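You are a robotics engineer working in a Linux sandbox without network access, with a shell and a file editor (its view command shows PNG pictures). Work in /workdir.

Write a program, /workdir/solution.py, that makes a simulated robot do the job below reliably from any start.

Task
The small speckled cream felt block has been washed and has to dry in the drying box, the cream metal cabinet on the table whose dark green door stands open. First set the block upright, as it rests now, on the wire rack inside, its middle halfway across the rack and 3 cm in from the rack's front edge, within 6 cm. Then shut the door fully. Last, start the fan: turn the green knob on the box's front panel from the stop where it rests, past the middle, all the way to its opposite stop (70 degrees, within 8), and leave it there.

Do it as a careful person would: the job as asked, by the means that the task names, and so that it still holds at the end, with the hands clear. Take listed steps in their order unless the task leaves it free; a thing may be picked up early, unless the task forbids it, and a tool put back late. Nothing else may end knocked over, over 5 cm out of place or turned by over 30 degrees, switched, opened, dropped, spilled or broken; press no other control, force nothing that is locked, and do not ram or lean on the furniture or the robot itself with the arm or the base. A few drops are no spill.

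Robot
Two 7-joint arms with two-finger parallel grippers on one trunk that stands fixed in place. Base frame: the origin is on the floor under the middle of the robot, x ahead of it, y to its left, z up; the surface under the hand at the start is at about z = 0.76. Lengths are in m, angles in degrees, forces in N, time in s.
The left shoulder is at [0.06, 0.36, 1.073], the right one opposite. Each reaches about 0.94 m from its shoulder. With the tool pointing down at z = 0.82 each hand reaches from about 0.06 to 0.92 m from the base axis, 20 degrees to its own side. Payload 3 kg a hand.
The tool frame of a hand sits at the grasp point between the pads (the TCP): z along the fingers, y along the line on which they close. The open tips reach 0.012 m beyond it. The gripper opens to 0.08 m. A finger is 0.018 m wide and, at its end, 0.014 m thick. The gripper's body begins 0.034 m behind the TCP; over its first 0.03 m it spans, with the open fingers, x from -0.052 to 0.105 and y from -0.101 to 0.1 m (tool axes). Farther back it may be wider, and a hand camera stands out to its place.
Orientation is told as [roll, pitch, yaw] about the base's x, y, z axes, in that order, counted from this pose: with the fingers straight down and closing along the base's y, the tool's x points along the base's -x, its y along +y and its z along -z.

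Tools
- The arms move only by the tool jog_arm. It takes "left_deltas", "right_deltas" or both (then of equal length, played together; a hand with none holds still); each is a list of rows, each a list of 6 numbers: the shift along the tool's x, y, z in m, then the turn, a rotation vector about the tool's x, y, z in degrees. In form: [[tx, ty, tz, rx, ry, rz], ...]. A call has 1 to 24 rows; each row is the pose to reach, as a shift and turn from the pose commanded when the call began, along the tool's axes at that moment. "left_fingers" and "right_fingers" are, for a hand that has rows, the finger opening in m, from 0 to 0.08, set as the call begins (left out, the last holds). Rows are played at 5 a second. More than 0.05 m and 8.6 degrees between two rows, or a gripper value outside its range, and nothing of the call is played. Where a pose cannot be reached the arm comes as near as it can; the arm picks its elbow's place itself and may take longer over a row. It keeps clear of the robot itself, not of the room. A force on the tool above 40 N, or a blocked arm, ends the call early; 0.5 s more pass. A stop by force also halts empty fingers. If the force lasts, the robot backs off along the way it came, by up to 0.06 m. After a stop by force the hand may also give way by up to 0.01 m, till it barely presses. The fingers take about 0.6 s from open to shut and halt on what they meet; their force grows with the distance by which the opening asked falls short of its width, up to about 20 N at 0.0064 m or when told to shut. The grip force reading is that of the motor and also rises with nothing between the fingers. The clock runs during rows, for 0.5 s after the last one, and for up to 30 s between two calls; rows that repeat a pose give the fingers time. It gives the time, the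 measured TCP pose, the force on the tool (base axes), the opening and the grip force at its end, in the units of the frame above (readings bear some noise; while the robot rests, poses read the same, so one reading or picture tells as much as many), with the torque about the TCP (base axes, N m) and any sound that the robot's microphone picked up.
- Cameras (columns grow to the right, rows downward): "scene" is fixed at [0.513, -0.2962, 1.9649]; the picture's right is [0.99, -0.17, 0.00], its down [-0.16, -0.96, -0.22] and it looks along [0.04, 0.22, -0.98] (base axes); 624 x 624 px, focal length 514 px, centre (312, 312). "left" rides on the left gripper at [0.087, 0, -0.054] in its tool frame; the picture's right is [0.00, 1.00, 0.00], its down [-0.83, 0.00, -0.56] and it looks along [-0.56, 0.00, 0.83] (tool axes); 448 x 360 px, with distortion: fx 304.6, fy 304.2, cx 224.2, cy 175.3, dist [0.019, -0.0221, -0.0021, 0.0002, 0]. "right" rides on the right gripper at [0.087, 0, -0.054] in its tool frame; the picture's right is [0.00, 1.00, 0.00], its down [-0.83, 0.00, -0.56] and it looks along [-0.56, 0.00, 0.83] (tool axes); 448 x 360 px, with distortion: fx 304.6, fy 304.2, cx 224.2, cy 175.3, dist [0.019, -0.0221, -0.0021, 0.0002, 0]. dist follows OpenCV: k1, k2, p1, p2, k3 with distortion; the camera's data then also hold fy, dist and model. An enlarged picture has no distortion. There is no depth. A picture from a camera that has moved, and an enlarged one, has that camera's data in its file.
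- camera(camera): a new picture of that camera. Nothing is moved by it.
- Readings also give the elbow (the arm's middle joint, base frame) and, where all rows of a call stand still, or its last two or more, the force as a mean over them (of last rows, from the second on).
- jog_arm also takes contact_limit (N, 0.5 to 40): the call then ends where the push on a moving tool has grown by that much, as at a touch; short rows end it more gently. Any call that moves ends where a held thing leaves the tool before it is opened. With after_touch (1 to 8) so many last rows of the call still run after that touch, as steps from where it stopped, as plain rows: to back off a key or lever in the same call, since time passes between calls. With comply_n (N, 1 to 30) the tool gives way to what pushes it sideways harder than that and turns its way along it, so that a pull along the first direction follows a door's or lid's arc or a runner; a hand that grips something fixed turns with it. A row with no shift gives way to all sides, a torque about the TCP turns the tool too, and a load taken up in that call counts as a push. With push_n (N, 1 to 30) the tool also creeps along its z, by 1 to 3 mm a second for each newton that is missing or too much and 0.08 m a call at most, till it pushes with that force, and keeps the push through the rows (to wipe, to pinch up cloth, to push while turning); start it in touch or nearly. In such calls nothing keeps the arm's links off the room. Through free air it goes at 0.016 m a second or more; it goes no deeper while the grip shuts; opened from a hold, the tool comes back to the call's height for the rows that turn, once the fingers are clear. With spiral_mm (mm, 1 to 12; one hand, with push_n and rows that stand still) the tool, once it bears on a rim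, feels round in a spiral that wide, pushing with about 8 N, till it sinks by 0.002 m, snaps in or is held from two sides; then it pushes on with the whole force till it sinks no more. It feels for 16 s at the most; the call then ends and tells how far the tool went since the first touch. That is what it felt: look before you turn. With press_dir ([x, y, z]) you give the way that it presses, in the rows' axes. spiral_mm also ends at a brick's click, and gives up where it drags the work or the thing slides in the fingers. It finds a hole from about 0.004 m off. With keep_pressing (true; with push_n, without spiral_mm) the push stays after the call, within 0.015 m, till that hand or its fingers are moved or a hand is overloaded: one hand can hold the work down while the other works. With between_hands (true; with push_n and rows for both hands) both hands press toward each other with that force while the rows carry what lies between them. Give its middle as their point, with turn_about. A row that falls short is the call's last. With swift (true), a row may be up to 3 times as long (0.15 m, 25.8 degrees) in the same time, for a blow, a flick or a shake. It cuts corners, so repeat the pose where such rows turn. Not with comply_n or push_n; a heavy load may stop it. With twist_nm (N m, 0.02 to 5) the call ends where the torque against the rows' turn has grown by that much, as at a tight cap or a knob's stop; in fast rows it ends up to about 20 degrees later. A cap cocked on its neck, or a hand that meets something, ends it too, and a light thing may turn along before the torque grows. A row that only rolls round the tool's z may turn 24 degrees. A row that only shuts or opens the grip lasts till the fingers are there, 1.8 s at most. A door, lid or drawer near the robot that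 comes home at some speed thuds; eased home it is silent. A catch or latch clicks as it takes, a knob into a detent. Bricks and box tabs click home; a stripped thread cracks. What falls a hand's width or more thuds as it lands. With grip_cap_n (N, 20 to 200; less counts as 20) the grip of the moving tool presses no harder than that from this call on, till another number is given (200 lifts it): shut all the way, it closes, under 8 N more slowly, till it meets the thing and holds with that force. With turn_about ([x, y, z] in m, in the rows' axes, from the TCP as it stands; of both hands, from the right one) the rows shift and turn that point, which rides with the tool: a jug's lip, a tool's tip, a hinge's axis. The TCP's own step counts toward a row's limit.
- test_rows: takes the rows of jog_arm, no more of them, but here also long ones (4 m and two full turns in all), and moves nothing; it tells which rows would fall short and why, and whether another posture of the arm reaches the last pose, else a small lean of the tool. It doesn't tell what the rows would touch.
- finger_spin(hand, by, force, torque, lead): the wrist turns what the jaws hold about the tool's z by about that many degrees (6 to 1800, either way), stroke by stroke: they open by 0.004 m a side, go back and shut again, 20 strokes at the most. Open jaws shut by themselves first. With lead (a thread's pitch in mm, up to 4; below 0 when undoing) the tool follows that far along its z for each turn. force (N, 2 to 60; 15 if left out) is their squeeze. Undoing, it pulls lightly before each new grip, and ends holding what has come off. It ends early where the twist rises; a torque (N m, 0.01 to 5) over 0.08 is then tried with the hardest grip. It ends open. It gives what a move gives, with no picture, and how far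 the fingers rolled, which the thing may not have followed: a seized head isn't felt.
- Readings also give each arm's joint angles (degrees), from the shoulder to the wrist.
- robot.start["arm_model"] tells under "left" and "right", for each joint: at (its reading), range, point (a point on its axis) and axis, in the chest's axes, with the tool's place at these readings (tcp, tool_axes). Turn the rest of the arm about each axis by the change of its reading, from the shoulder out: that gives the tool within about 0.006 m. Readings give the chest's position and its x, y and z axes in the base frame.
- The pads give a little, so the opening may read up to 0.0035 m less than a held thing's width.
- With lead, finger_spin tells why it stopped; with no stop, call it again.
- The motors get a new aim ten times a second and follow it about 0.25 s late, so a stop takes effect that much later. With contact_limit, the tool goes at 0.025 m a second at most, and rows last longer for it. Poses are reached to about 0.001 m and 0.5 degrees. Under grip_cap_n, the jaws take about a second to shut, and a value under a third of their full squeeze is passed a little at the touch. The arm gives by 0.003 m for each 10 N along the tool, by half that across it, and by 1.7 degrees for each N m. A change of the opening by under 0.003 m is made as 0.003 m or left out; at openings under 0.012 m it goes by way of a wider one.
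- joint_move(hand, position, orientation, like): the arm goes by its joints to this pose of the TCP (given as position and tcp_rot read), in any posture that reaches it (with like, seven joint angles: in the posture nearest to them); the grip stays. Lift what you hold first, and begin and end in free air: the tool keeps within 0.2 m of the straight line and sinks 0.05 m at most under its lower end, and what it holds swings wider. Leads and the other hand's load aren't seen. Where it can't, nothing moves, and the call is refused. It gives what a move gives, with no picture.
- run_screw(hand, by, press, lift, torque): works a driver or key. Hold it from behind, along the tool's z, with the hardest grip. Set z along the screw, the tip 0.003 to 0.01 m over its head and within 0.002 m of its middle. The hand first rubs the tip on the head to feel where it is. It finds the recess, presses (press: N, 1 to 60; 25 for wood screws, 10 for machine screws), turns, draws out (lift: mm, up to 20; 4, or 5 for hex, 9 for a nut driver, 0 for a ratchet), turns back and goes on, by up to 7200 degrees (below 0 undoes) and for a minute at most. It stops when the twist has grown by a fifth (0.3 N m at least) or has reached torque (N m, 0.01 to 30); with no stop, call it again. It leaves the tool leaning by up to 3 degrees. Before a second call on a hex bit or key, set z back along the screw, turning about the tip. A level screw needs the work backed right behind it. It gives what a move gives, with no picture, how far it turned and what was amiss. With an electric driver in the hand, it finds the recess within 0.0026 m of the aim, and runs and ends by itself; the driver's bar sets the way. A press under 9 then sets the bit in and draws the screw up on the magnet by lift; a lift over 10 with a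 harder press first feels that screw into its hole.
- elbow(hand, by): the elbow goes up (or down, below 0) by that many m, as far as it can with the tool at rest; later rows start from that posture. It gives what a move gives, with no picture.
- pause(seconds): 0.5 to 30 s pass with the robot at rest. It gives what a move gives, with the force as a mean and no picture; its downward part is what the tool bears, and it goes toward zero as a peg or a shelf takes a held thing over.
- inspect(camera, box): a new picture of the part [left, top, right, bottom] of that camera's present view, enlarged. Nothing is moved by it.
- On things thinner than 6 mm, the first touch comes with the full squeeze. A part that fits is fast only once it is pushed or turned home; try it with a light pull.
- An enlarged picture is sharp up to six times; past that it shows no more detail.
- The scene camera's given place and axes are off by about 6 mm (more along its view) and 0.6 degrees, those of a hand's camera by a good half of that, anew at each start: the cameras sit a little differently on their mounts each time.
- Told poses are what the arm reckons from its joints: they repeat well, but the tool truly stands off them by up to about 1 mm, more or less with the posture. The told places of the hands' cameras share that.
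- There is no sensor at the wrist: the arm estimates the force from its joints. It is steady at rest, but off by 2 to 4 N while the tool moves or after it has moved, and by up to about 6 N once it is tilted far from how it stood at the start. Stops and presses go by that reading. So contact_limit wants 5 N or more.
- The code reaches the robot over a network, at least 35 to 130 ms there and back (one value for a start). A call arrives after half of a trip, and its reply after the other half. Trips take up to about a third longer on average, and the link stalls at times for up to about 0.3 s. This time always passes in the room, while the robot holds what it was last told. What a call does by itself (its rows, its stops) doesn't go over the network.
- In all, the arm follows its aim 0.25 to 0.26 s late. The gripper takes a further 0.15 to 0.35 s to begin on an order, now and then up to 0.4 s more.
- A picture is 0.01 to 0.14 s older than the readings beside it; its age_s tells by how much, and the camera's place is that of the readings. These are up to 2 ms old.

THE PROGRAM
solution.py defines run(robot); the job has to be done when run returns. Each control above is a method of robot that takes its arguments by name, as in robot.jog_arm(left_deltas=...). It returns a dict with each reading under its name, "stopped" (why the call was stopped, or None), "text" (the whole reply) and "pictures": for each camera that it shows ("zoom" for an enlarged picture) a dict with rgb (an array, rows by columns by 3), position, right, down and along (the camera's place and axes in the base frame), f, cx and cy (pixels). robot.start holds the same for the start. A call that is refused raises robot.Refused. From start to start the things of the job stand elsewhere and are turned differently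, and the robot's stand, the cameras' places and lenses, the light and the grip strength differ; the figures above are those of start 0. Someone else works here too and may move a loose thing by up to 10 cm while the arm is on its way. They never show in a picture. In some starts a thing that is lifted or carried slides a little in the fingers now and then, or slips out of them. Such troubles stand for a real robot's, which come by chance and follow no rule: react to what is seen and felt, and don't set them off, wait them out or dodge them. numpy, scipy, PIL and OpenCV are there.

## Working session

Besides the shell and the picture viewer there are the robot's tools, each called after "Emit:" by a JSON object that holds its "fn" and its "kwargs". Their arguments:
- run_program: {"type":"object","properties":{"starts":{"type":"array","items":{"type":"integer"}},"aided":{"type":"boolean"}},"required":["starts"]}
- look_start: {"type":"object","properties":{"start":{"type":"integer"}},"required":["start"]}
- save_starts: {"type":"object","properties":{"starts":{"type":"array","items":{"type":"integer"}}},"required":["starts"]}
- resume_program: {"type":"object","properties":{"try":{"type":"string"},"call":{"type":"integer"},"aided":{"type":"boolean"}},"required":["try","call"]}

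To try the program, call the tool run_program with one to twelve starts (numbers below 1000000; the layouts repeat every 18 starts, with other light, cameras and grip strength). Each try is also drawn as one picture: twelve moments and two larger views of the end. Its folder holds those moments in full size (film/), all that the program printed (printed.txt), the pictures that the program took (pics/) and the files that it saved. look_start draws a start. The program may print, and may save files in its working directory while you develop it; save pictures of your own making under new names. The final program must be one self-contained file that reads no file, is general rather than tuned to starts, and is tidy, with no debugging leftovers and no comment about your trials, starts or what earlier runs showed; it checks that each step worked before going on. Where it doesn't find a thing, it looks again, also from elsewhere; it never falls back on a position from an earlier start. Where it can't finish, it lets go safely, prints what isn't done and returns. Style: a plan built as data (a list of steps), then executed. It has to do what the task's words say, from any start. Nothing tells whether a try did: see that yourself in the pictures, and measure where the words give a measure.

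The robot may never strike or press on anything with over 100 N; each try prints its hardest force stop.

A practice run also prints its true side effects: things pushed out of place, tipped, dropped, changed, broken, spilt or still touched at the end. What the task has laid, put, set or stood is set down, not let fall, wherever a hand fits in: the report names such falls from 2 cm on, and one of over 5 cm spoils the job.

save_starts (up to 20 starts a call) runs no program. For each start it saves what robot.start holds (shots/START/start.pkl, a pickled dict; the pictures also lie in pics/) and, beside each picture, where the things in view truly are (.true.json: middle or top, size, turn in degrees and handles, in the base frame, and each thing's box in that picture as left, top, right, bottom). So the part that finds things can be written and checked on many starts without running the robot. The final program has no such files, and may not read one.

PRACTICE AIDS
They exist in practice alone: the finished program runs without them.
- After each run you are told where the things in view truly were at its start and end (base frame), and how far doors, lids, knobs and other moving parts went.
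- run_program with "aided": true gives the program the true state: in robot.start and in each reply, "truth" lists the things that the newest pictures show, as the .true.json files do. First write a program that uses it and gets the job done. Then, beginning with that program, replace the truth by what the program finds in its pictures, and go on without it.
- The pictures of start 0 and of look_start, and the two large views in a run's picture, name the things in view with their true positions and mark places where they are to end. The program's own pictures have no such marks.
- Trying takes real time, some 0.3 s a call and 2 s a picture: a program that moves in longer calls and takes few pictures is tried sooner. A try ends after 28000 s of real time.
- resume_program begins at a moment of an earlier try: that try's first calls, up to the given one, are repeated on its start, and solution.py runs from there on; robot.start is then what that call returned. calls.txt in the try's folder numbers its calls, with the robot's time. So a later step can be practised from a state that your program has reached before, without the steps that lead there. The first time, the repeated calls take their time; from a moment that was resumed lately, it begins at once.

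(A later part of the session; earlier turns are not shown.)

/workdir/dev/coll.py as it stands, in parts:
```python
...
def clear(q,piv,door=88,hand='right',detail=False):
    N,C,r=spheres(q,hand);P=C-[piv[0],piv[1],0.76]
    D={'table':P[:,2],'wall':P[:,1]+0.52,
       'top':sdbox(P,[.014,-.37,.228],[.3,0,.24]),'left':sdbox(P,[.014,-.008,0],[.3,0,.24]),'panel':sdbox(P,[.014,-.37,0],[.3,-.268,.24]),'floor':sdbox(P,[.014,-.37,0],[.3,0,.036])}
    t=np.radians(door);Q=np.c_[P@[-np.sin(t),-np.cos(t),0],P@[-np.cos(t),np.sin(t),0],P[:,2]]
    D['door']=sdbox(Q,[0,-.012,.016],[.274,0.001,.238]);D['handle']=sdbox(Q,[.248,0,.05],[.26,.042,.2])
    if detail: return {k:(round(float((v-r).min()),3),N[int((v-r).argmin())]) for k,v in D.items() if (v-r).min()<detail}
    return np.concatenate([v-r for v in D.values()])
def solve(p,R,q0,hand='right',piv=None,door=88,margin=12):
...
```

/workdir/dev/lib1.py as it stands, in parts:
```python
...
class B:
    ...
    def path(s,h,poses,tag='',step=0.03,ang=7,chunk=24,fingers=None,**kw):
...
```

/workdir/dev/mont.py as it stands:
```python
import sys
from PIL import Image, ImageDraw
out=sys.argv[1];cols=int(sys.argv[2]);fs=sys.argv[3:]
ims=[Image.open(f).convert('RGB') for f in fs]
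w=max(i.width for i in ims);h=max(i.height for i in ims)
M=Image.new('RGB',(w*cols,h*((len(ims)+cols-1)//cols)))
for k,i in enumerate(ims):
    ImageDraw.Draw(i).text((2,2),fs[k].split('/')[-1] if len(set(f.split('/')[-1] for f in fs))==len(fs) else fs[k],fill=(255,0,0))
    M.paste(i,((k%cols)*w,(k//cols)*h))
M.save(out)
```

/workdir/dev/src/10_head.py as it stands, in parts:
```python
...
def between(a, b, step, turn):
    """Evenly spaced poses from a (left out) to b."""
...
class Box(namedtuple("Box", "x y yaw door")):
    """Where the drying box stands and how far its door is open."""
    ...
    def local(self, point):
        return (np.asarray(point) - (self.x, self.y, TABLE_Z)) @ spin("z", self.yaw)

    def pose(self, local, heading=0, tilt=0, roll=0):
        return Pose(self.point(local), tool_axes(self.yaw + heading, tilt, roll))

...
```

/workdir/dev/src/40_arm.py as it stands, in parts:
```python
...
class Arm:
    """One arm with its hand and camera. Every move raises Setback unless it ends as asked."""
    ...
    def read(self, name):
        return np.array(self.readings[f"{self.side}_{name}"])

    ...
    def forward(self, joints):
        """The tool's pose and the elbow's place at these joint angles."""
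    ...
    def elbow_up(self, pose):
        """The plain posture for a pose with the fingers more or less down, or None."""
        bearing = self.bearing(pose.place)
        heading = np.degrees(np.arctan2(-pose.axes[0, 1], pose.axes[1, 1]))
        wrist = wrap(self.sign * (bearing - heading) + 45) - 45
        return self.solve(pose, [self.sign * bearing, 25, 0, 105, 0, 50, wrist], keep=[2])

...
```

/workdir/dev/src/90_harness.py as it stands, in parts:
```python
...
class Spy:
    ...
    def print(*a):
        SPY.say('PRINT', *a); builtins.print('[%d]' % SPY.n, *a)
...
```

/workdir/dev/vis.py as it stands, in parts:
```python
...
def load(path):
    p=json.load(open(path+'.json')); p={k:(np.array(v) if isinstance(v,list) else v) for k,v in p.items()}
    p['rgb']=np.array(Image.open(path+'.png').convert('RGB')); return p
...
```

```bash
cd /workdir; python3 dev/mont.py /tmp/m.png 4 runs/008_start13/pics/{005,007,063,067,073,083,089,099,105,110,114,122}_right.png runs/008_start4/pics/076_right.png runs/008_start0/pics/{073,078,016}_right.png;  python3 - <<'E'
import pickle
for r,ns in (('008_start13',(73,89,105)),('008_start4',(76,)),('008_start0',(73,))):
    for x in pickle.load(open('runs/%s/log.pkl'%r,'rb')):
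        if x['n'] in ns and x['call']=='camera': print(r,x['pose']['right'],[t for t in x['truth'] if 'felt' in t['name']])
E
```

```text
008_start13 ([0.7463, -0.5133, 0.8319], [0.3, 38.7, -165.0], 0.0386) [{'name': 'felt block', 'centre': [0.754, -0.512, 0.807], 'size': [0.05, 0.04, 0.028], 'yaw': -164.0, 'tilt': 1, 'foot_top_z': [0.792, 0.822]}]
008_start13 ([0.746, -0.5137, 0.8306], [0.1, 39.2, -165.2], 0.0386) [{'name': 'felt block', 'centre': [0.741, -0.516, 0.804], 'size': [0.05, 0.04, 0.028], 'yaw': -165.0, 'tilt': 0, 'foot_top_z': [0.79, 0.818]}]
008_start13 ([0.7456, -0.5134, 0.8303], [0.2, 38.7, -164.9], 0.0393) [{'name': 'felt block', 'centre': [0.753, -0.512, 0.826], 'size': [0.05, 0.04, 0.028], 'yaw': -165.0, 'tilt': 1, 'foot_top_z': [0.812, 0.841]}]
008_start4 ([0.8463, -0.2129, 0.8309], [0.4, 39.0, -164.7], 0.0489) [{'name': 'felt block', 'centre': [0.853, -0.212, 0.808], 'size': [0.05, 0.04, 0.028], 'yaw': 105.0, 'tilt': 0, 'foot_top_z': [0.793, 0.822]}]
008_start0 ([0.8448, -0.214, 0.83], [0.1, 38.7, -164.9], 0.0496) [{'name': 'felt block', 'centre': [0.853, -0.212, 0.826], 'size': [0.05, 0.04, 0.028], 'yaw': -75.0, 'tilt': 1, 'foot_top_z': [0.812, 0.84]}]Traceback (most recent call last):
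  File "/workdir/dev/mont.py", line 4, in <module>
    ims=[Image.open(f).convert('RGB') for f in fs]
         ~~~~~~~~~~^^^
    fp = builtins.open(filename, "rb")
FileNotFoundError: [Errno 2] No such file or directory: 'runs/008_start13/pics/005_right.png'
```

View /tmp/m.png

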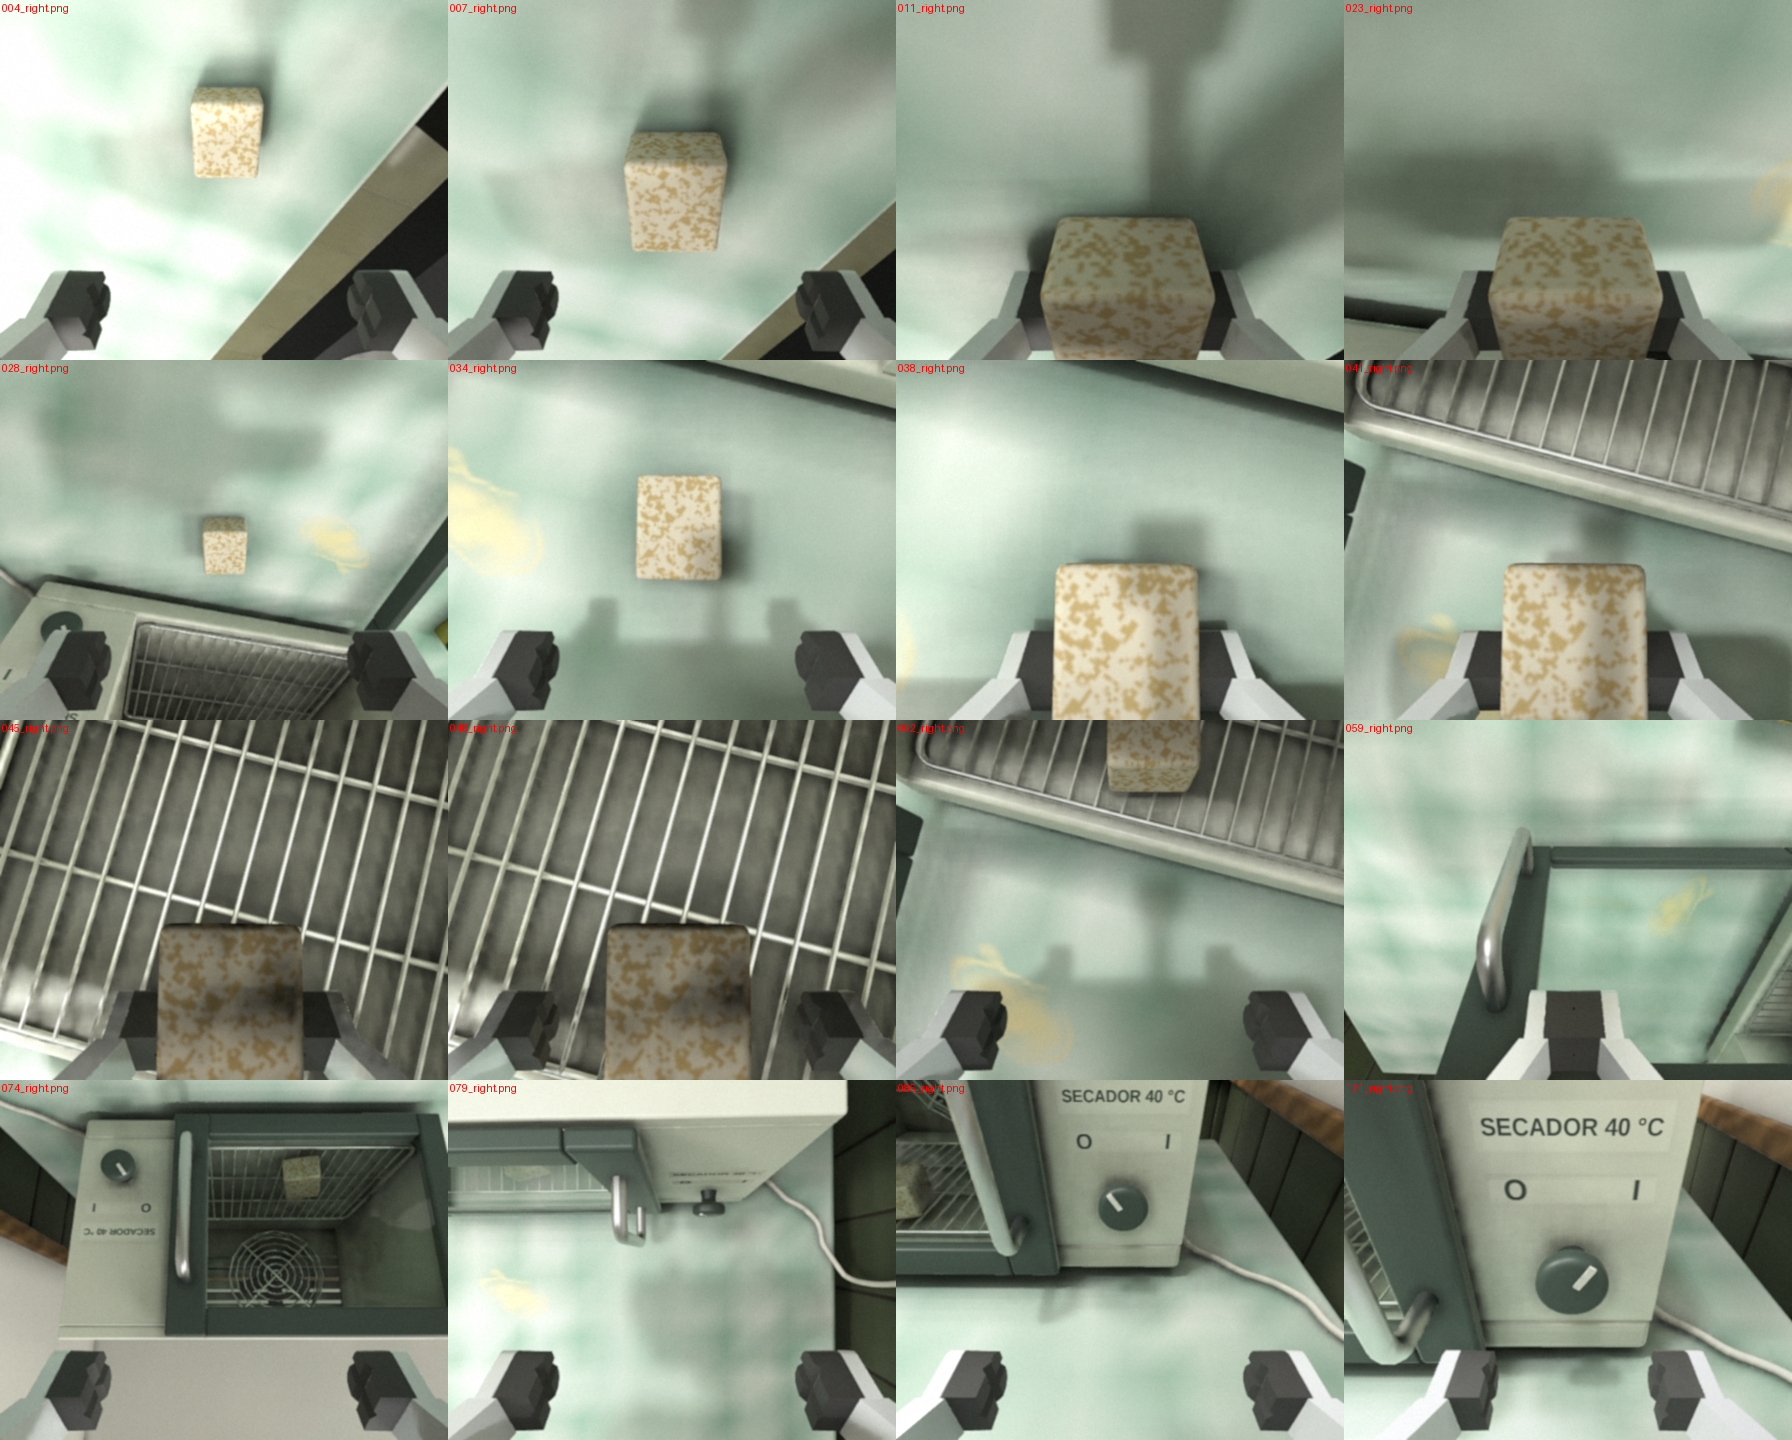

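```bash
cd /workdir; ls runs/008_start13/ runs/008_start13/pics | tr '\n' ' '; head -20 runs/008_start13/calls.txt | cut -c1-150; grep -n camera runs/008_start13/log.txt | cut -c1-60 | head -12
```

```text
runs/008_start13/: calls.txt film film.png log.pkl log.txt pics printed.txt solution.py  runs/008_start13/pics: 000_left.json 000_left.png 000_right.json 000_right.png 000_scene.json 000_scene.png 002_scene.json 002_scene.png 004_right.json 004_right.png 006_right.json 006_right.png 007_scene.json 007_scene.png 008_zoom.json 008_zoom.png 011_right.json 011_right.png 014_right.json 014_right.png 016_right.json 016_right.png 031_scene.json 031_scene.png 032_zoom.json 032_zoom.png 035_right.json 035_right.png 037_right.json 037_right.png 040_right.json 040_right.png 052_scene.json 052_scene.png 053_zoom.json 053_zoom.png 056_right.json 056_right.png 058_right.json 058_right.png 061_right.json 061_right.png 073_right.json 073_right.png 078_right.json 078_right.png 086_right.json 086_right.png 093_scene.json 093_scene.png 094_zoom.json 094_zoom.png 097_right.json 097_right.png 104_right.json 104_right.png 112_scene.json 112_scene.png 113_zoom.json 113_zoom.png 116_right.json 116_right.png 123_right.json 123_right.png 129_right.json 129_right.png 134_right.json 134_right.png 144_right.json 144_right.png 149_right.json 149_right.png 151_right.json 151_right.png 165_right.json 165_right.png 1 2.5 s joint_move
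2 2.7 s camera
3 4.3 s joint_move
4 4.4 s camera
5 5.9 s joint_move
6 6.0 s camera
7 6.2 s camera
8 6.3 s inspect
9 9.3 s joint_move
10 10.5 s jog_arm
11 10.7 s camera
12 11.9 s jog_arm
13 12.0 s camera
14 13.1 s jog_arm
15 13.2 s camera
16 14.1 s jog_arm
17 16.3 s jog_arm
18 18.2 s jog_arm
19 19.5 s jog_arm
20 21.1 s jog_arm
2:  2 survey_box:339                     camera {'camera': '
4:  4 survey_box:345                     camera {'camera': '
6:  6 survey_box:345                     camera {'camera': '
7:  7 find_block:352                     camera {'camera': '
9:  8 find_block:352                     inspect {'camera': 
12: 11 see_block:362<take_from_above:404  camera {'camera': 
15: 13 see_block:362<take_from_above:404  camera {'camera': 
18: 15 see_block:362<take_from_above:404  camera {'camera': 
32: 27 find_block:352                     camera {'camera': 
34: 28 find_block:352                     inspect {'camera':
37: 31 see_block:362<take_from_above:404  camera {'camera': 
40: 33 see_block:362<take_from_above:404  camera {'camera': 
```

```bash
cd /workdir; cat > dev/data.py <<'E'
import pickle,glob,os,json,numpy as np
from PIL import Image
def load(path):
    p=json.load(open(path+'.json')); p={k:(np.array(v) if isinstance(v,list) else v) for k,v in p.items()}
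    p['rgb']=np.array(Image.open(path+'.png').convert('RGB')); return p
def pics(run):
    """records of the picture calls of a run, each with its file"""
    L=[r for r in pickle.load(open(run+'/log.pkl','rb')) if r['call'] in('camera','inspect')]
    F=sorted((f[:-4] for f in glob.glob(run+'/pics/*.png') if not os.path.basename(f).startswith('000')),key=lambda f:int(os.path.basename(f).split('_')[0]))
    F=F[len(F)-len(L):]
    for r,f in zip(L,F):
        r['file']=f; r['T']={t['name']:t for t in r['truth'] or []}
    return L
if __name__=='__main__':
    import sys
    run=sys.argv[1]; want=set(map(int,sys.argv[2:]))
    print(' '.join(r['file']+'.png' for r in pics(run) if not want or r['n'] in want))
E
python3 dev/mont.py /tmp/m.png 4 $(python3 dev/data.py runs/008_start13 4 6 63 67 73 83 89 99 105 110 114 122) $(python3 dev/data.py runs/008_start4 76) $(python3 dev/data.py runs/008_start0 73 78 16)
```

```text
(no output)
```

View /tmp/m.png

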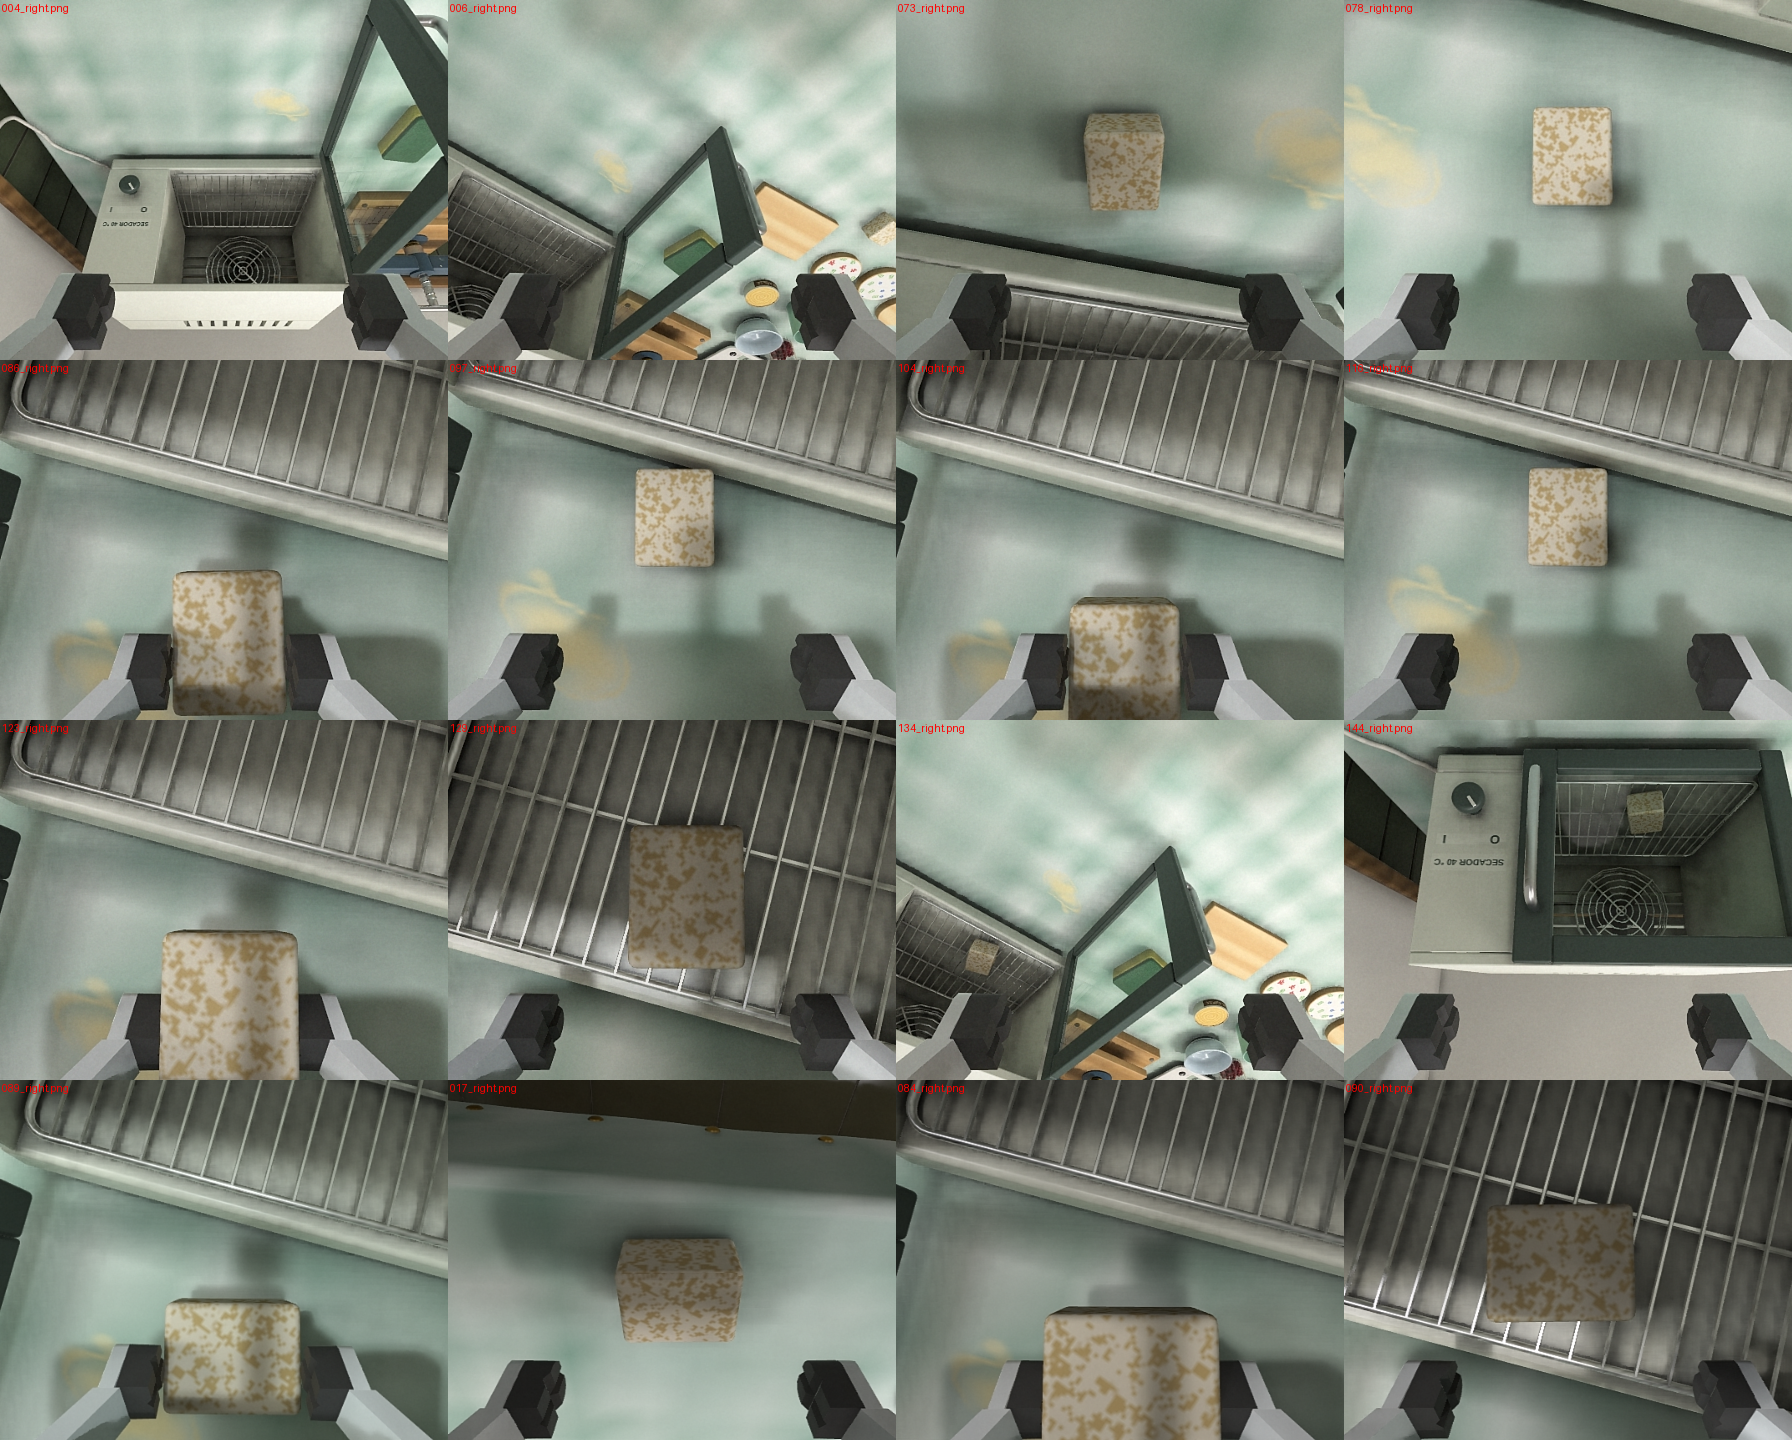

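```bash
cd /workdir; cat > dev/t6.py <<'E'
import sys; sys.path.insert(0,'/workdir/dev'); sys.path.insert(0,'/workdir')
import pickle,numpy as np,solution as S
from coll import clear
class R: start=pickle.load(open('/workdir/shots/0/start.pkl','rb'))
a=S.Arm(R,'right',dict(R.start))
PIV=[(0.896,-0.082),(0.846,-0.132),(0.746,-0.132),(0.846,-0.032),(0.846,-0.182),(0.896,-0.232),(0.746,-0.332),(0.796,-0.082),(0.896,-0.282),(0.796,-0.382),(0.846,-0.232)]
def sweep(q0,q1,piv,door):
    W={}
    for t in np.linspace(0,1,25):
        for k,v in clear(q0+(q1-q0)*t,piv,door,detail=0.06).items():
            if k not in W or v[0]<W[k][0]: W[k]=(v[0],v[1],round(t,2))
    return W
for piv in PIV:
    b=S.Box(*piv,0,0)
    low=b.pose((-0.123,-0.322,0.08),0,89,180)
    q=a.solve(low,[-25,45,10,100,150,55,0],keep=[2]); kind='out'
    if q is None or b.local(a.forward(q)[1])[1]<=-0.322+0.03: q=a.solve(low,[55,70,-55,100,-155,50,45],keep=[2]); kind='in'
    high=b.pose((-0.14,-0.24,0.33),0,89,180)
    qh=a.solve(high,q,keep=range(7))
    porch=b.pose((-0.17,-0.22,0.33),0,30); qp=a.elbow_up(porch)
    print(piv,kind,qp.round(),qh.round(),q.round())
    print('    ',sweep(qp,qh,piv,0)); print('    ',sweep(qh,q,piv,0))
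E
python3 dev/t6.py
```

```text
Traceback (most recent call last):
  File "/workdir/dev/t6.py", line 21, in <module>
    print(piv,kind,qp.round(),qh.round(),q.round())
                              ^^^^^^^^
AttributeError: 'NoneType' object has no attribute 'round'
```

```bash
cd /workdir; sed -i 's/    qh=a.solve(high,q,keep=range(7))/    qh=q\n    for pose in S.between(low,high,0.04,10):\n        qn=a.solve(pose,qh,keep=range(7))\n        if qn is None: print("fail at",b.local(pose.place).round(2)); break\n        qh=qn/' dev/t6.py; python3 dev/t6.py
```

```text
fail at [-0.13 -0.29  0.19]
(0.896, -0.082) in [  5.   8.  -0. 116.  -6.  26.  10.] [  70.   91.  -74.  114. -160.   47.   72.] [  60.   85.  -64.  110. -156.   54.   58.]
     {'table': (-0.052, 'hand', np.float64(0.54))}
     {'table': (0.026, 'black', np.float64(1.0))}
fail at [-0.13 -0.29  0.19]
(0.846, -0.132) in [  1.  -1.   0. 127.  -1.  23.   2.] [  72.   92.  -73.  125. -161.   56.   75.] [  62.   88.  -64.  120. -156.   62.   65.]
     {'table': (-0.06, 'hand', np.float64(0.54))}
     {'table': (0.026, 'black', np.float64(1.0))}
fail at [-0.13 -0.28  0.22]
(0.746, -0.132) in [  1. -17.   0. 146.  -1.  22.   2.] [  88.   91.  -73.  146. -161.   60.   81.] [  67.   77.  -58.  140. -156.   75.   59.]
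     {'table': (-0.056, 'hand', np.float64(0.54))}
     {'table': (0.026, 'black', np.float64(1.0))}
fail at [-0.13 -0.28  0.22]
(0.846, -0.032) in [ 10.   1.  -0. 125. -12.  25.  20.] [  80.   73.  -73.  126. -162.   46.   58.] [  64.   70.  -57.  121. -156.   59.   45.]
     {'table': (-0.01, 'hand', np.float64(0.58))}
     {'table': (0.026, 'black', np.float64(1.0))}
fail at [-0.13 -0.29  0.19]
(0.846, -0.182) in [ -4.  -0.   0. 127.   5.  23.  -8.] [  65.   93.  -73.  125. -162.   62.   77.] [  57.   92.  -65.  119. -158.   66.   68.]
     {'table': (-0.054, 'hand', np.float64(0.54)), 'wall': (0.057, 'hand', np.float64(0.79))}
     {'table': (0.026, 'black', np.float64(1.0))}
(0.896, -0.232) out [ -8.   9.   0. 115.   9.  27. -15.] [-16.  13.   5. 117. 163.  40.  12.] [-29.  47.  10. 105. 155.  60.   5.]
     {}
     {'table': (0.026, 'black', np.float64(1.0))}
(0.746, -0.332) out [-21. -11.   0. 138.  23.  27. -39.] [-45.  -5.  17. 141. 144.  52.  25.] [-48.  39.  10. 124. 137.  72.   7.]
     {}
     {'table': (0.026, 'black', np.float64(1.0))}
fail at [-0.13 -0.28  0.22]
(0.796, -0.082) in [  6.  -8.  -0. 136.  -8.  22.  12.] [  86.   86.  -75.  136. -163.   52.   74.] [  67.   74.  -59.  131. -156.   66.   53.]
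     {'table': (-0.051, 'hand', np.float64(0.54))}
     {'table': (0.026, 'black', np.float64(1.0))}
(0.896, -0.282) out [-12.  10.   0. 113.  13.  28. -22.] [-31.  15.  16. 114. 156.  39.  14.] [-33.  49.  10. 101. 149.  59.   8.]
     {}
     {'table': (0.026, 'black', np.float64(1.0))}
(0.796, -0.382) out [-24.   0.   0. 125.  24.  30. -43.] [-46.   6.  17. 128. 140.  49.  26.] [-48.  45.  10. 110. 135.  65.  12.]
     {}
     {'table': (0.026, 'black', np.float64(1.0))}
(0.846, -0.232) out [ -9.   1.   0. 126.  10.  24. -17.] [-37.   6.  26. 127. 163.  42.  10.] [-32.  42.  10. 116. 154.  66.   4.]
     {}
     {'table': (0.026, 'black', np.float64(1.0))}
```

```bash
cd /workdir; cat > dev/t6.py <<'E'
import sys; sys.path.insert(0,'/workdir/dev'); sys.path.insert(0,'/workdir')
import pickle,numpy as np,solution as S
from coll import clear
class R: start=pickle.load(open('/workdir/shots/0/start.pkl','rb'))
a=S.Arm(R,'right',dict(R.start))
PIV=[(0.896,-0.082),(0.846,-0.132),(0.746,-0.132),(0.846,-0.032),(0.846,-0.182),(0.896,-0.232),(0.746,-0.332),(0.796,-0.082),(0.896,-0.282),(0.796,-0.382),(0.846,-0.232)]
def sweep(q0,q1,piv,door):
    W={};P=[]
    for t in np.linspace(0,1,21):
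        P.append(a.forward(q0+(q1-q0)*t)[0].place)
        for k,v in clear(q0+(q1-q0)*t,piv,door,detail=0.08).items():
            if k not in W or v[0]<W[k][0]: W[k]=(v[0],v[1],round(float(t),2))
    P=np.array(P);d=(P[-1]-P[0]);d/=np.linalg.norm(d);off=np.linalg.norm(np.cross(P-P[0],d),axis=1).max()
    return 'off %.2f sink %.3f'%(off,min(P[0,2],P[-1,2])-P[:,2].min()),W
for piv in PIV:
    b=S.Box(*piv,0,0)
    low=b.pose((-0.123,-0.322,0.08),0,89,180)
    q=a.solve(low,[-25,45,10,100,150,55,0],keep=[2]); kind='out'
    if q is None or b.local(a.forward(q)[1])[1]<=-0.322+0.03: q=a.solve(low,[55,70,-55,100,-155,50,45],keep=[2]); kind='in'
    porch=b.pose((-0.25,-0.22,0.36),0,20); qp=a.elbow_up(porch)
    print(piv,kind,qp.round(),q.round())
    for f in map(float,sys.argv[1:]):
        qh=np.r_[qp[:4]+(q-qp)[:4]*f,q[4:]]
        print('  ',f,b.local(a.forward(qh)[0].place).round(2),a.forward(qh)[0].axes[:,2].round(2),*sweep(qp,qh,piv,0)); print('       ',*sweep(qh,q,piv,0))
E
python3 dev/t6.py 0.25 0.45
```

```text
(0.896, -0.082) in [  6.  -4.  -0. 123.  -3.  42.   8.] [  60.   85.  -64.  110. -156.   54.   58.]
   0.25 [-0.13 -0.27  0.3 ] [ 0.96 -0.24  0.11] off 0.07 sink 0.000 {}
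        off 0.03 sink 0.025 {'table': (0.002, 'black', 0.75)}
   0.45 [-0.13 -0.29  0.16] [ 0.97 -0.24 -0.03] off 0.07 sink 0.000 {'table': (0.072, 'hand', 1.0)}
        off 0.03 sink 0.025 {'table': (0.002, 'black', 0.65)}
(0.846, -0.132) in [  1. -13.   0. 133.  -0.  41.   1.] [  62.   88.  -64.  120. -156.   62.   65.]
   0.25 [-0.12 -0.28  0.31] [ 0.93 -0.34  0.17] off 0.09 sink 0.009 {}
        off 0.04 sink 0.039 {'table': (-0.016, 'hand', 0.6)}
   0.45 [-0.13 -0.29  0.15] [ 0.95 -0.31 -0.  ] off 0.08 sink 0.000 {'table': (0.054, 'hand', 1.0)}
        off 0.04 sink 0.039 {'table': (-0.016, 'hand', 0.45)}
(0.746, -0.132) in [  1. -32.   0. 149.  -1.  43.   2.] [  67.   77.  -58.  140. -156.   75.   59.]
   0.25 [-0.11 -0.27  0.37] [ 0.87 -0.35  0.33] off 0.12 sink 0.050 {}
        off 0.05 sink 0.027 {'table': (-0.001, 'black', 0.75)}
   0.45 [-0.11 -0.26  0.2 ] [ 0.95 -0.29  0.11] off 0.11 sink 0.000 {}
        off 0.04 sink 0.027 {'table': (-0.002, 'black', 0.7)}
(0.846, -0.032) in [ 12. -11.  -0. 130.  -6.  42.  16.] [  64.   70.  -57.  121. -156.   59.   45.]
   0.25 [-0.12 -0.25  0.34] [ 0.97 -0.16  0.18] off 0.08 sink 0.022 {'wall': (0.075, 'elbow', 0.0)}
        off 0.03 sink 0.010 {'table': (0.016, 'black', 0.85)}
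   0.45 [-0.12 -0.26  0.2 ] [ 0.99 -0.15  0.03] off 0.08 sink 0.000 {'wall': (0.075, 'elbow', 0.0)}
        off 0.02 sink 0.010 {'table': (0.016, 'black', 0.75)}
(0.846, -0.182) in [ -5. -13.   0. 132.   2.  41.  -6.] [  57.   92.  -65.  119. -158.   66.   68.]
   0.25 [-0.13 -0.3   0.32] [ 0.88 -0.42  0.23] off 0.10 sink 0.022 {}
        off 0.04 sink 0.036 {'table': (-0.017, 'hand', 0.6)}
   0.45 [-0.14 -0.31  0.15] [ 0.92 -0.38  0.06] off 0.10 sink 0.000 {'table': (0.053, 'hand', 1.0)}
        off 0.05 sink 0.036 {'table': (-0.017, 'hand', 0.45)}
(0.896, -0.232) out [-10.  -3.   0. 122.   5.  42. -13.] [-29.  47.  10. 105. 155.  60.   5.]
   0.25 [-0.13 -0.22  0.44] [0.92 0.18 0.34] off 0.08 sink 0.014 {}
        off 0.02 sink 0.000 {'table': (0.026, 'black', 1.0), 'wall': (0.074, 'l5', 1.0)}
   0.45 [-0.11 -0.25  0.35] [0.96 0.14 0.24] off 0.08 sink 0.025 {}
        off 0.01 sink 0.000 {'table': (0.026, 'black', 1.0), 'wall': (0.074, 'l5', 1.0)}
(0.746, -0.332) out [-26. -23.   0. 141.  12.  45. -33.] [-48.  39.  10. 124. 137.  72.   7.]
   0.25 [-0.12 -0.21  0.46] [0.91 0.23 0.34] off 0.08 sink 0.014 {}
        off 0.03 sink 0.000 {'table': (0.026, 'black', 1.0), 'wall': (0.078, 'l5', 1.0)}
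   0.45 [-0.1  -0.25  0.36] [0.96 0.16 0.24] off 0.08 sink 0.037 {}
        off 0.02 sink 0.000 {'table': (0.026, 'black', 1.0), 'wall': (0.078, 'l5', 1.0)}
(0.796, -0.082) in [  7. -22.  -0. 140.  -4.  41.  10.] [  67.   74.  -59.  131. -156.   66.   53.]
   0.25 [-0.12 -0.26  0.35] [ 0.94 -0.25  0.23] off 0.10 sink 0.035 {}
        off 0.04 sink 0.023 {'table': (0.004, 'black', 0.75)}
   0.45 [-0.12 -0.26  0.19] [ 0.98 -0.21  0.04] off 0.09 sink 0.000 {}
        off 0.03 sink 0.023 {'table': (0.004, 'black', 0.65)}
(0.896, -0.282) out [-15.  -2.   0. 119.   7.  43. -19.] [-33.  49.  10. 101. 149.  59.   8.]
   0.25 [-0.13 -0.22  0.44] [0.94 0.17 0.3 ] off 0.07 sink 0.012 {}
        off 0.02 sink 0.000 {'table': (0.026, 'black', 1.0), 'wall': (0.079, 'l5', 1.0)}
   0.45 [-0.11 -0.25  0.34] [0.97 0.13 0.21] off 0.08 sink 0.019 {}
        off 0.01 sink 0.000 {'table': (0.026, 'black', 1.0), 'wall': (0.079, 'l5', 1.0)}
(0.796, -0.382) out [-29. -11.   0. 129.  13.  45. -37.] [-48.  45.  10. 110. 135.  65.  12.]
   0.25 [-0.12 -0.22  0.44] [0.95 0.18 0.26] off 0.07 sink 0.012 {}
        off 0.03 sink 0.000 {'table': (0.026, 'black', 1.0)}
   0.45 [-0.1  -0.26  0.35] [0.97 0.13 0.18] off 0.07 sink 0.025 {}
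        off 0.01 sink 0.000 {'table': (0.026, 'black', 1.0)}
(0.846, -0.232) out [-10. -12.   0. 131.   5.  41. -14.] [-32.  42.  10. 116. 154.  66.   4.]
   0.25 [-0.13 -0.21  0.45] [0.9  0.21 0.38] off 0.09 sink 0.018 {}
        off 0.03 sink 0.000 {'table': (0.026, 'black', 1.0), 'wall': (0.072, 'l5', 1.0)}
   0.45 [-0.11 -0.25  0.36] [0.95 0.15 0.27] off 0.09 sink 0.039 {}
        off 0.02 sink 0.000 {'table': (0.026, 'black', 1.0), 'wall': (0.072, 'l5', 1.0)}
```

```bash
cd /workdir; python3 - <<'E'
import re
s=open('dev/t6.py').read()
s=s[:s.index("    for f in map")]+'''    qh=np.r_[qp[:4]+(q-qp)[:4]*0.25,q[4:]]
    high=a.forward(qh)[0]
    print('  ',b.local(high.place).round(2),*sweep(qp,qh,piv,0))
    way=S.between(high,low,0.1,30); q0=qh
    for i,pose in enumerate(way):
        qn=a.solve(pose,qh+(q-qh)*(i+1)/len(way),keep=[2])
        if qn is None: print('   FAIL'); continue
        print('      ',qn.round(),*sweep(q0,qn,piv,0)); q0=qn
    for pose in S.between(low,b.pose((-0.013,-0.322,0.08),0,89,180),0.03,30): q0=a.solve(pose,q0,keep=range(7))
    print('      at knob',q0.round(),clear(q0,piv,0,detail=0.04))
'''
open('dev/t6.py','w').write(s)
E
python3 dev/t6.py
```

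```text
(0.896, -0.082) in [  6.  -4.  -0. 123.  -3.  42.   8.] [  60.   85.  -64.  110. -156.   54.   58.]
   [-0.13 -0.27  0.3 ] off 0.07 sink 0.000 {}
       [  53.   41.  -54.  118. -159.   54.   65.] off 0.00 sink 0.011 {}
       [  61.   70.  -64.  115. -157.   53.   69.] off 0.00 sink 0.000 {}
       [  61.   86.  -65.  110. -156.   54.   59.] off 0.00 sink 0.000 {'table': (0.026, 'black', 1.0)}
      at knob [  45.   91.  -67.   80. -156.   40.   55.] {'table': (0.026, 'black'), 'handle': (0.005, 'hand')}
(0.846, -0.132) in [  1. -13.   0. 133.  -0.  41.   1.] [  62.   88.  -64.  120. -156.   62.   65.]
   [-0.12 -0.28  0.31] off 0.09 sink 0.009 {}
       [  57.   41.  -60.  128. -159.   62.   73.] off 0.01 sink 0.023 {}
       [  63.   70.  -65.  125. -157.   62.   75.] off 0.00 sink 0.000 {}
       [  63.   89.  -65.  120. -156.   62.   65.] off 0.00 sink 0.000 {'table': (0.026, 'black', 1.0)}
      at knob [  49.   92.  -68.   95. -158.   50.   62.] {'table': (0.026, 'black'), 'handle': (0.005, 'hand')}
(0.746, -0.132) in [  1. -32.   0. 149.  -1.  43.   2.] [  67.   77.  -58.  140. -156.   75.   59.]
   [-0.11 -0.27  0.37] off 0.12 sink 0.050 {}
       [  77.   33.  -76.  147. -157.   74.   71.] off 0.02 sink 0.049 {}
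       [  70.   59.  -65.  145. -156.   76.   70.] off 0.01 sink 0.000 {}
       [  67.   77.  -58.  140. -156.   75.   59.] off 0.01 sink 0.000 {'table': (0.026, 'black', 1.0)}
      at knob [  61.   89.  -65.  118. -157.   61.   65.] {'table': (0.026, 'black'), 'handle': (0.005, 'hand')}
(0.846, -0.032) in [ 12. -11.  -0. 130.  -6.  42.  16.] [  64.   70.  -57.  121. -156.   59.   45.]
   [-0.12 -0.25  0.34] off 0.08 sink 0.022 {'wall': (0.075, 'elbow', 0.0)}
       [  56.   26.  -49.  129. -160.   60.   47.] off 0.01 sink 0.000 {}
       [  68.   55.  -61.  126. -157.   58.   55.] off 0.00 sink 0.000 {}
       [  64.   70.  -57.  121. -156.   59.   45.] off 0.00 sink 0.000 {'table': (0.026, 'black', 1.0)}
      at knob [  53.   80.  -60.   95. -156.   46.   46.] {'table': (0.026, 'black'), 'handle': (0.005, 'hand')}
(0.846, -0.182) in [ -5. -13.   0. 132.   2.  41.  -6.] [  57.   92.  -65.  119. -158.   66.   68.]
   [-0.13 -0.3   0.32] off 0.10 sink 0.022 {}
       [  53.   46.  -62.  127. -158.   65.   79.] off 0.01 sink 0.031 {}
       [  57.   74.  -66.  124. -157.   66.   79.] off 0.00 sink 0.000 {}
       [  57.   92.  -65.  119. -158.   66.   68.] off 0.00 sink 0.000 {'table': (0.026, 'black', 1.0)}
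      at knob [  44.   93.  -69.   94. -160.   54.   64.] {'table': (0.026, 'black'), 'handle': (0.005, 'hand')}
(0.896, -0.232) out [-10.  -3.   0. 122.   5.  42. -13.] [-29.  47.  10. 105. 155.  60.   5.]
   [-0.13 -0.22  0.44] off 0.08 sink 0.014 {}
       [-18.  16.   4. 119. 156.  63.   5.] off 0.00 sink 0.000 {}
       [-23.  25.   7. 117. 156.  64.   4.] off 0.00 sink 0.000 {}
       [-26.  36.   8. 113. 156.  63.   4.] off 0.00 sink 0.000 {}
       [-29.  47.  10. 105. 155.  60.   5.] off 0.00 sink 0.000 {'table': (0.026, 'black', 1.0), 'wall': (0.074, 'l5', 1.0)}
      at knob [-23.  62.   9.  74. 155.  45.   9.] {'table': (0.026, 'black'), 'handle': (0.005, 'hand')}
(0.746, -0.332) out [-26. -23.   0. 141.  12.  45. -33.] [-48.  39.  10. 124. 137.  72.   7.]
   [-0.12 -0.21  0.46] off 0.08 sink 0.014 {}
       [-36.   1.   4. 139. 139.  74.   6.] off 0.00 sink 0.000 {}
       [-40.  12.   6. 137. 139.  76.   6.] off 0.00 sink 0.000 {}
       [-44.  25.   8. 132. 139.  75.   6.] off 0.00 sink 0.000 {}
       [-48.  39.  10. 124. 137.  72.   7.] off 0.00 sink 0.000 {'table': (0.026, 'black', 1.0), 'wall': (0.078, 'l5', 1.0)}
      at knob [-41.  48.  12. 104. 142.  61.  10.] {'table': (0.026, 'black'), 'handle': (0.005, 'hand')}
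(0.796, -0.082) in [  7. -22.  -0. 140.  -4.  41.  10.] [  67.   74.  -59.  131. -156.   66.   53.]
   [-0.12 -0.26  0.35] off 0.10 sink 0.035 {}
       [  69.   28.  -64.  139. -160.   66.   60.] off 0.01 sink 0.018 {}
       [  71.   59.  -65.  136. -157.   65.   65.] off 0.01 sink 0.000 {}
       [  67.   74.  -59.  131. -156.   66.   54.] off 0.00 sink 0.000 {'table': (0.026, 'black', 1.0)}
      at knob [  59.   85.  -64.  108. -157.   53.   58.] {'table': (0.026, 'black'), 'handle': (0.005, 'hand')}
(0.896, -0.282) out [-15.  -2.   0. 119.   7.  43. -19.] [-33.  49.  10. 101. 149.  59.   8.]
   [-0.13 -0.22  0.44] off 0.07 sink 0.012 {}
       [-23.  18.   4. 116. 150.  61.   8.] off 0.00 sink 0.000 {}
       [-26.  27.   6. 114. 151.  62.   7.] off 0.00 sink 0.000 {}
       [-30.  38.   8. 109. 150.  61.   8.] off 0.00 sink 0.000 {}
       [-33.  49.  10. 101. 149.  59.   8.] off 0.00 sink 0.000 {'table': (0.026, 'black', 1.0), 'wall': (0.079, 'l5', 1.0)}
      at knob [-26.  65.   9.  69. 148.  44.  15.] {'table': (0.026, 'black'), 'handle': (0.005, 'hand')}
(0.796, -0.382) out [-29. -11.   0. 129.  13.  45. -37.] [-48.  45.  10. 110. 135.  65.  12.]
   [-0.12 -0.22  0.44] off 0.07 sink 0.012 {}
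       [-37.  11.   4. 125. 136.  68.  11.] off 0.00 sink 0.000 {}
       [-41.  21.   6. 123. 137.  69.  11.] off 0.00 sink 0.000 {}
       [-44.  33.   8. 118. 136.  68.  11.] off 0.00 sink 0.000 {}
       [-48.  45.  10. 110. 135.  65.  12.] off 0.00 sink 0.000 {'table': (0.026, 'black', 1.0)}
      at knob [-40.  57.  11.  86. 137.  54.  17.] {'table': (0.026, 'black'), 'handle': (0.005, 'hand')}
(0.846, -0.232) out [-10. -12.   0. 131.   5.  41. -14.] [-32.  42.  10. 116. 154.  66.   4.]
   [-0.13 -0.21  0.45] off 0.09 sink 0.018 {}
       [-20.   9.   4. 129. 155.  68.   4.] off 0.00 sink 0.000 {}
       [-24.  19.   6. 128. 155.  70.   3.] off 0.00 sink 0.000 {}
       [-28.  30.   8. 123. 155.  69.   3.] off 0.00 sink 0.000 {}
       [-32.  42.  10. 116. 154.  66.   4.] off 0.00 sink 0.000 {'table': (0.026, 'black', 1.0), 'wall': (0.072, 'l5', 1.0)}
      at knob [-26.  54.  10.  90. 155.  53.   6.] {'table': (0.026, 'black'), 'handle': (0.005, 'hand')}
```

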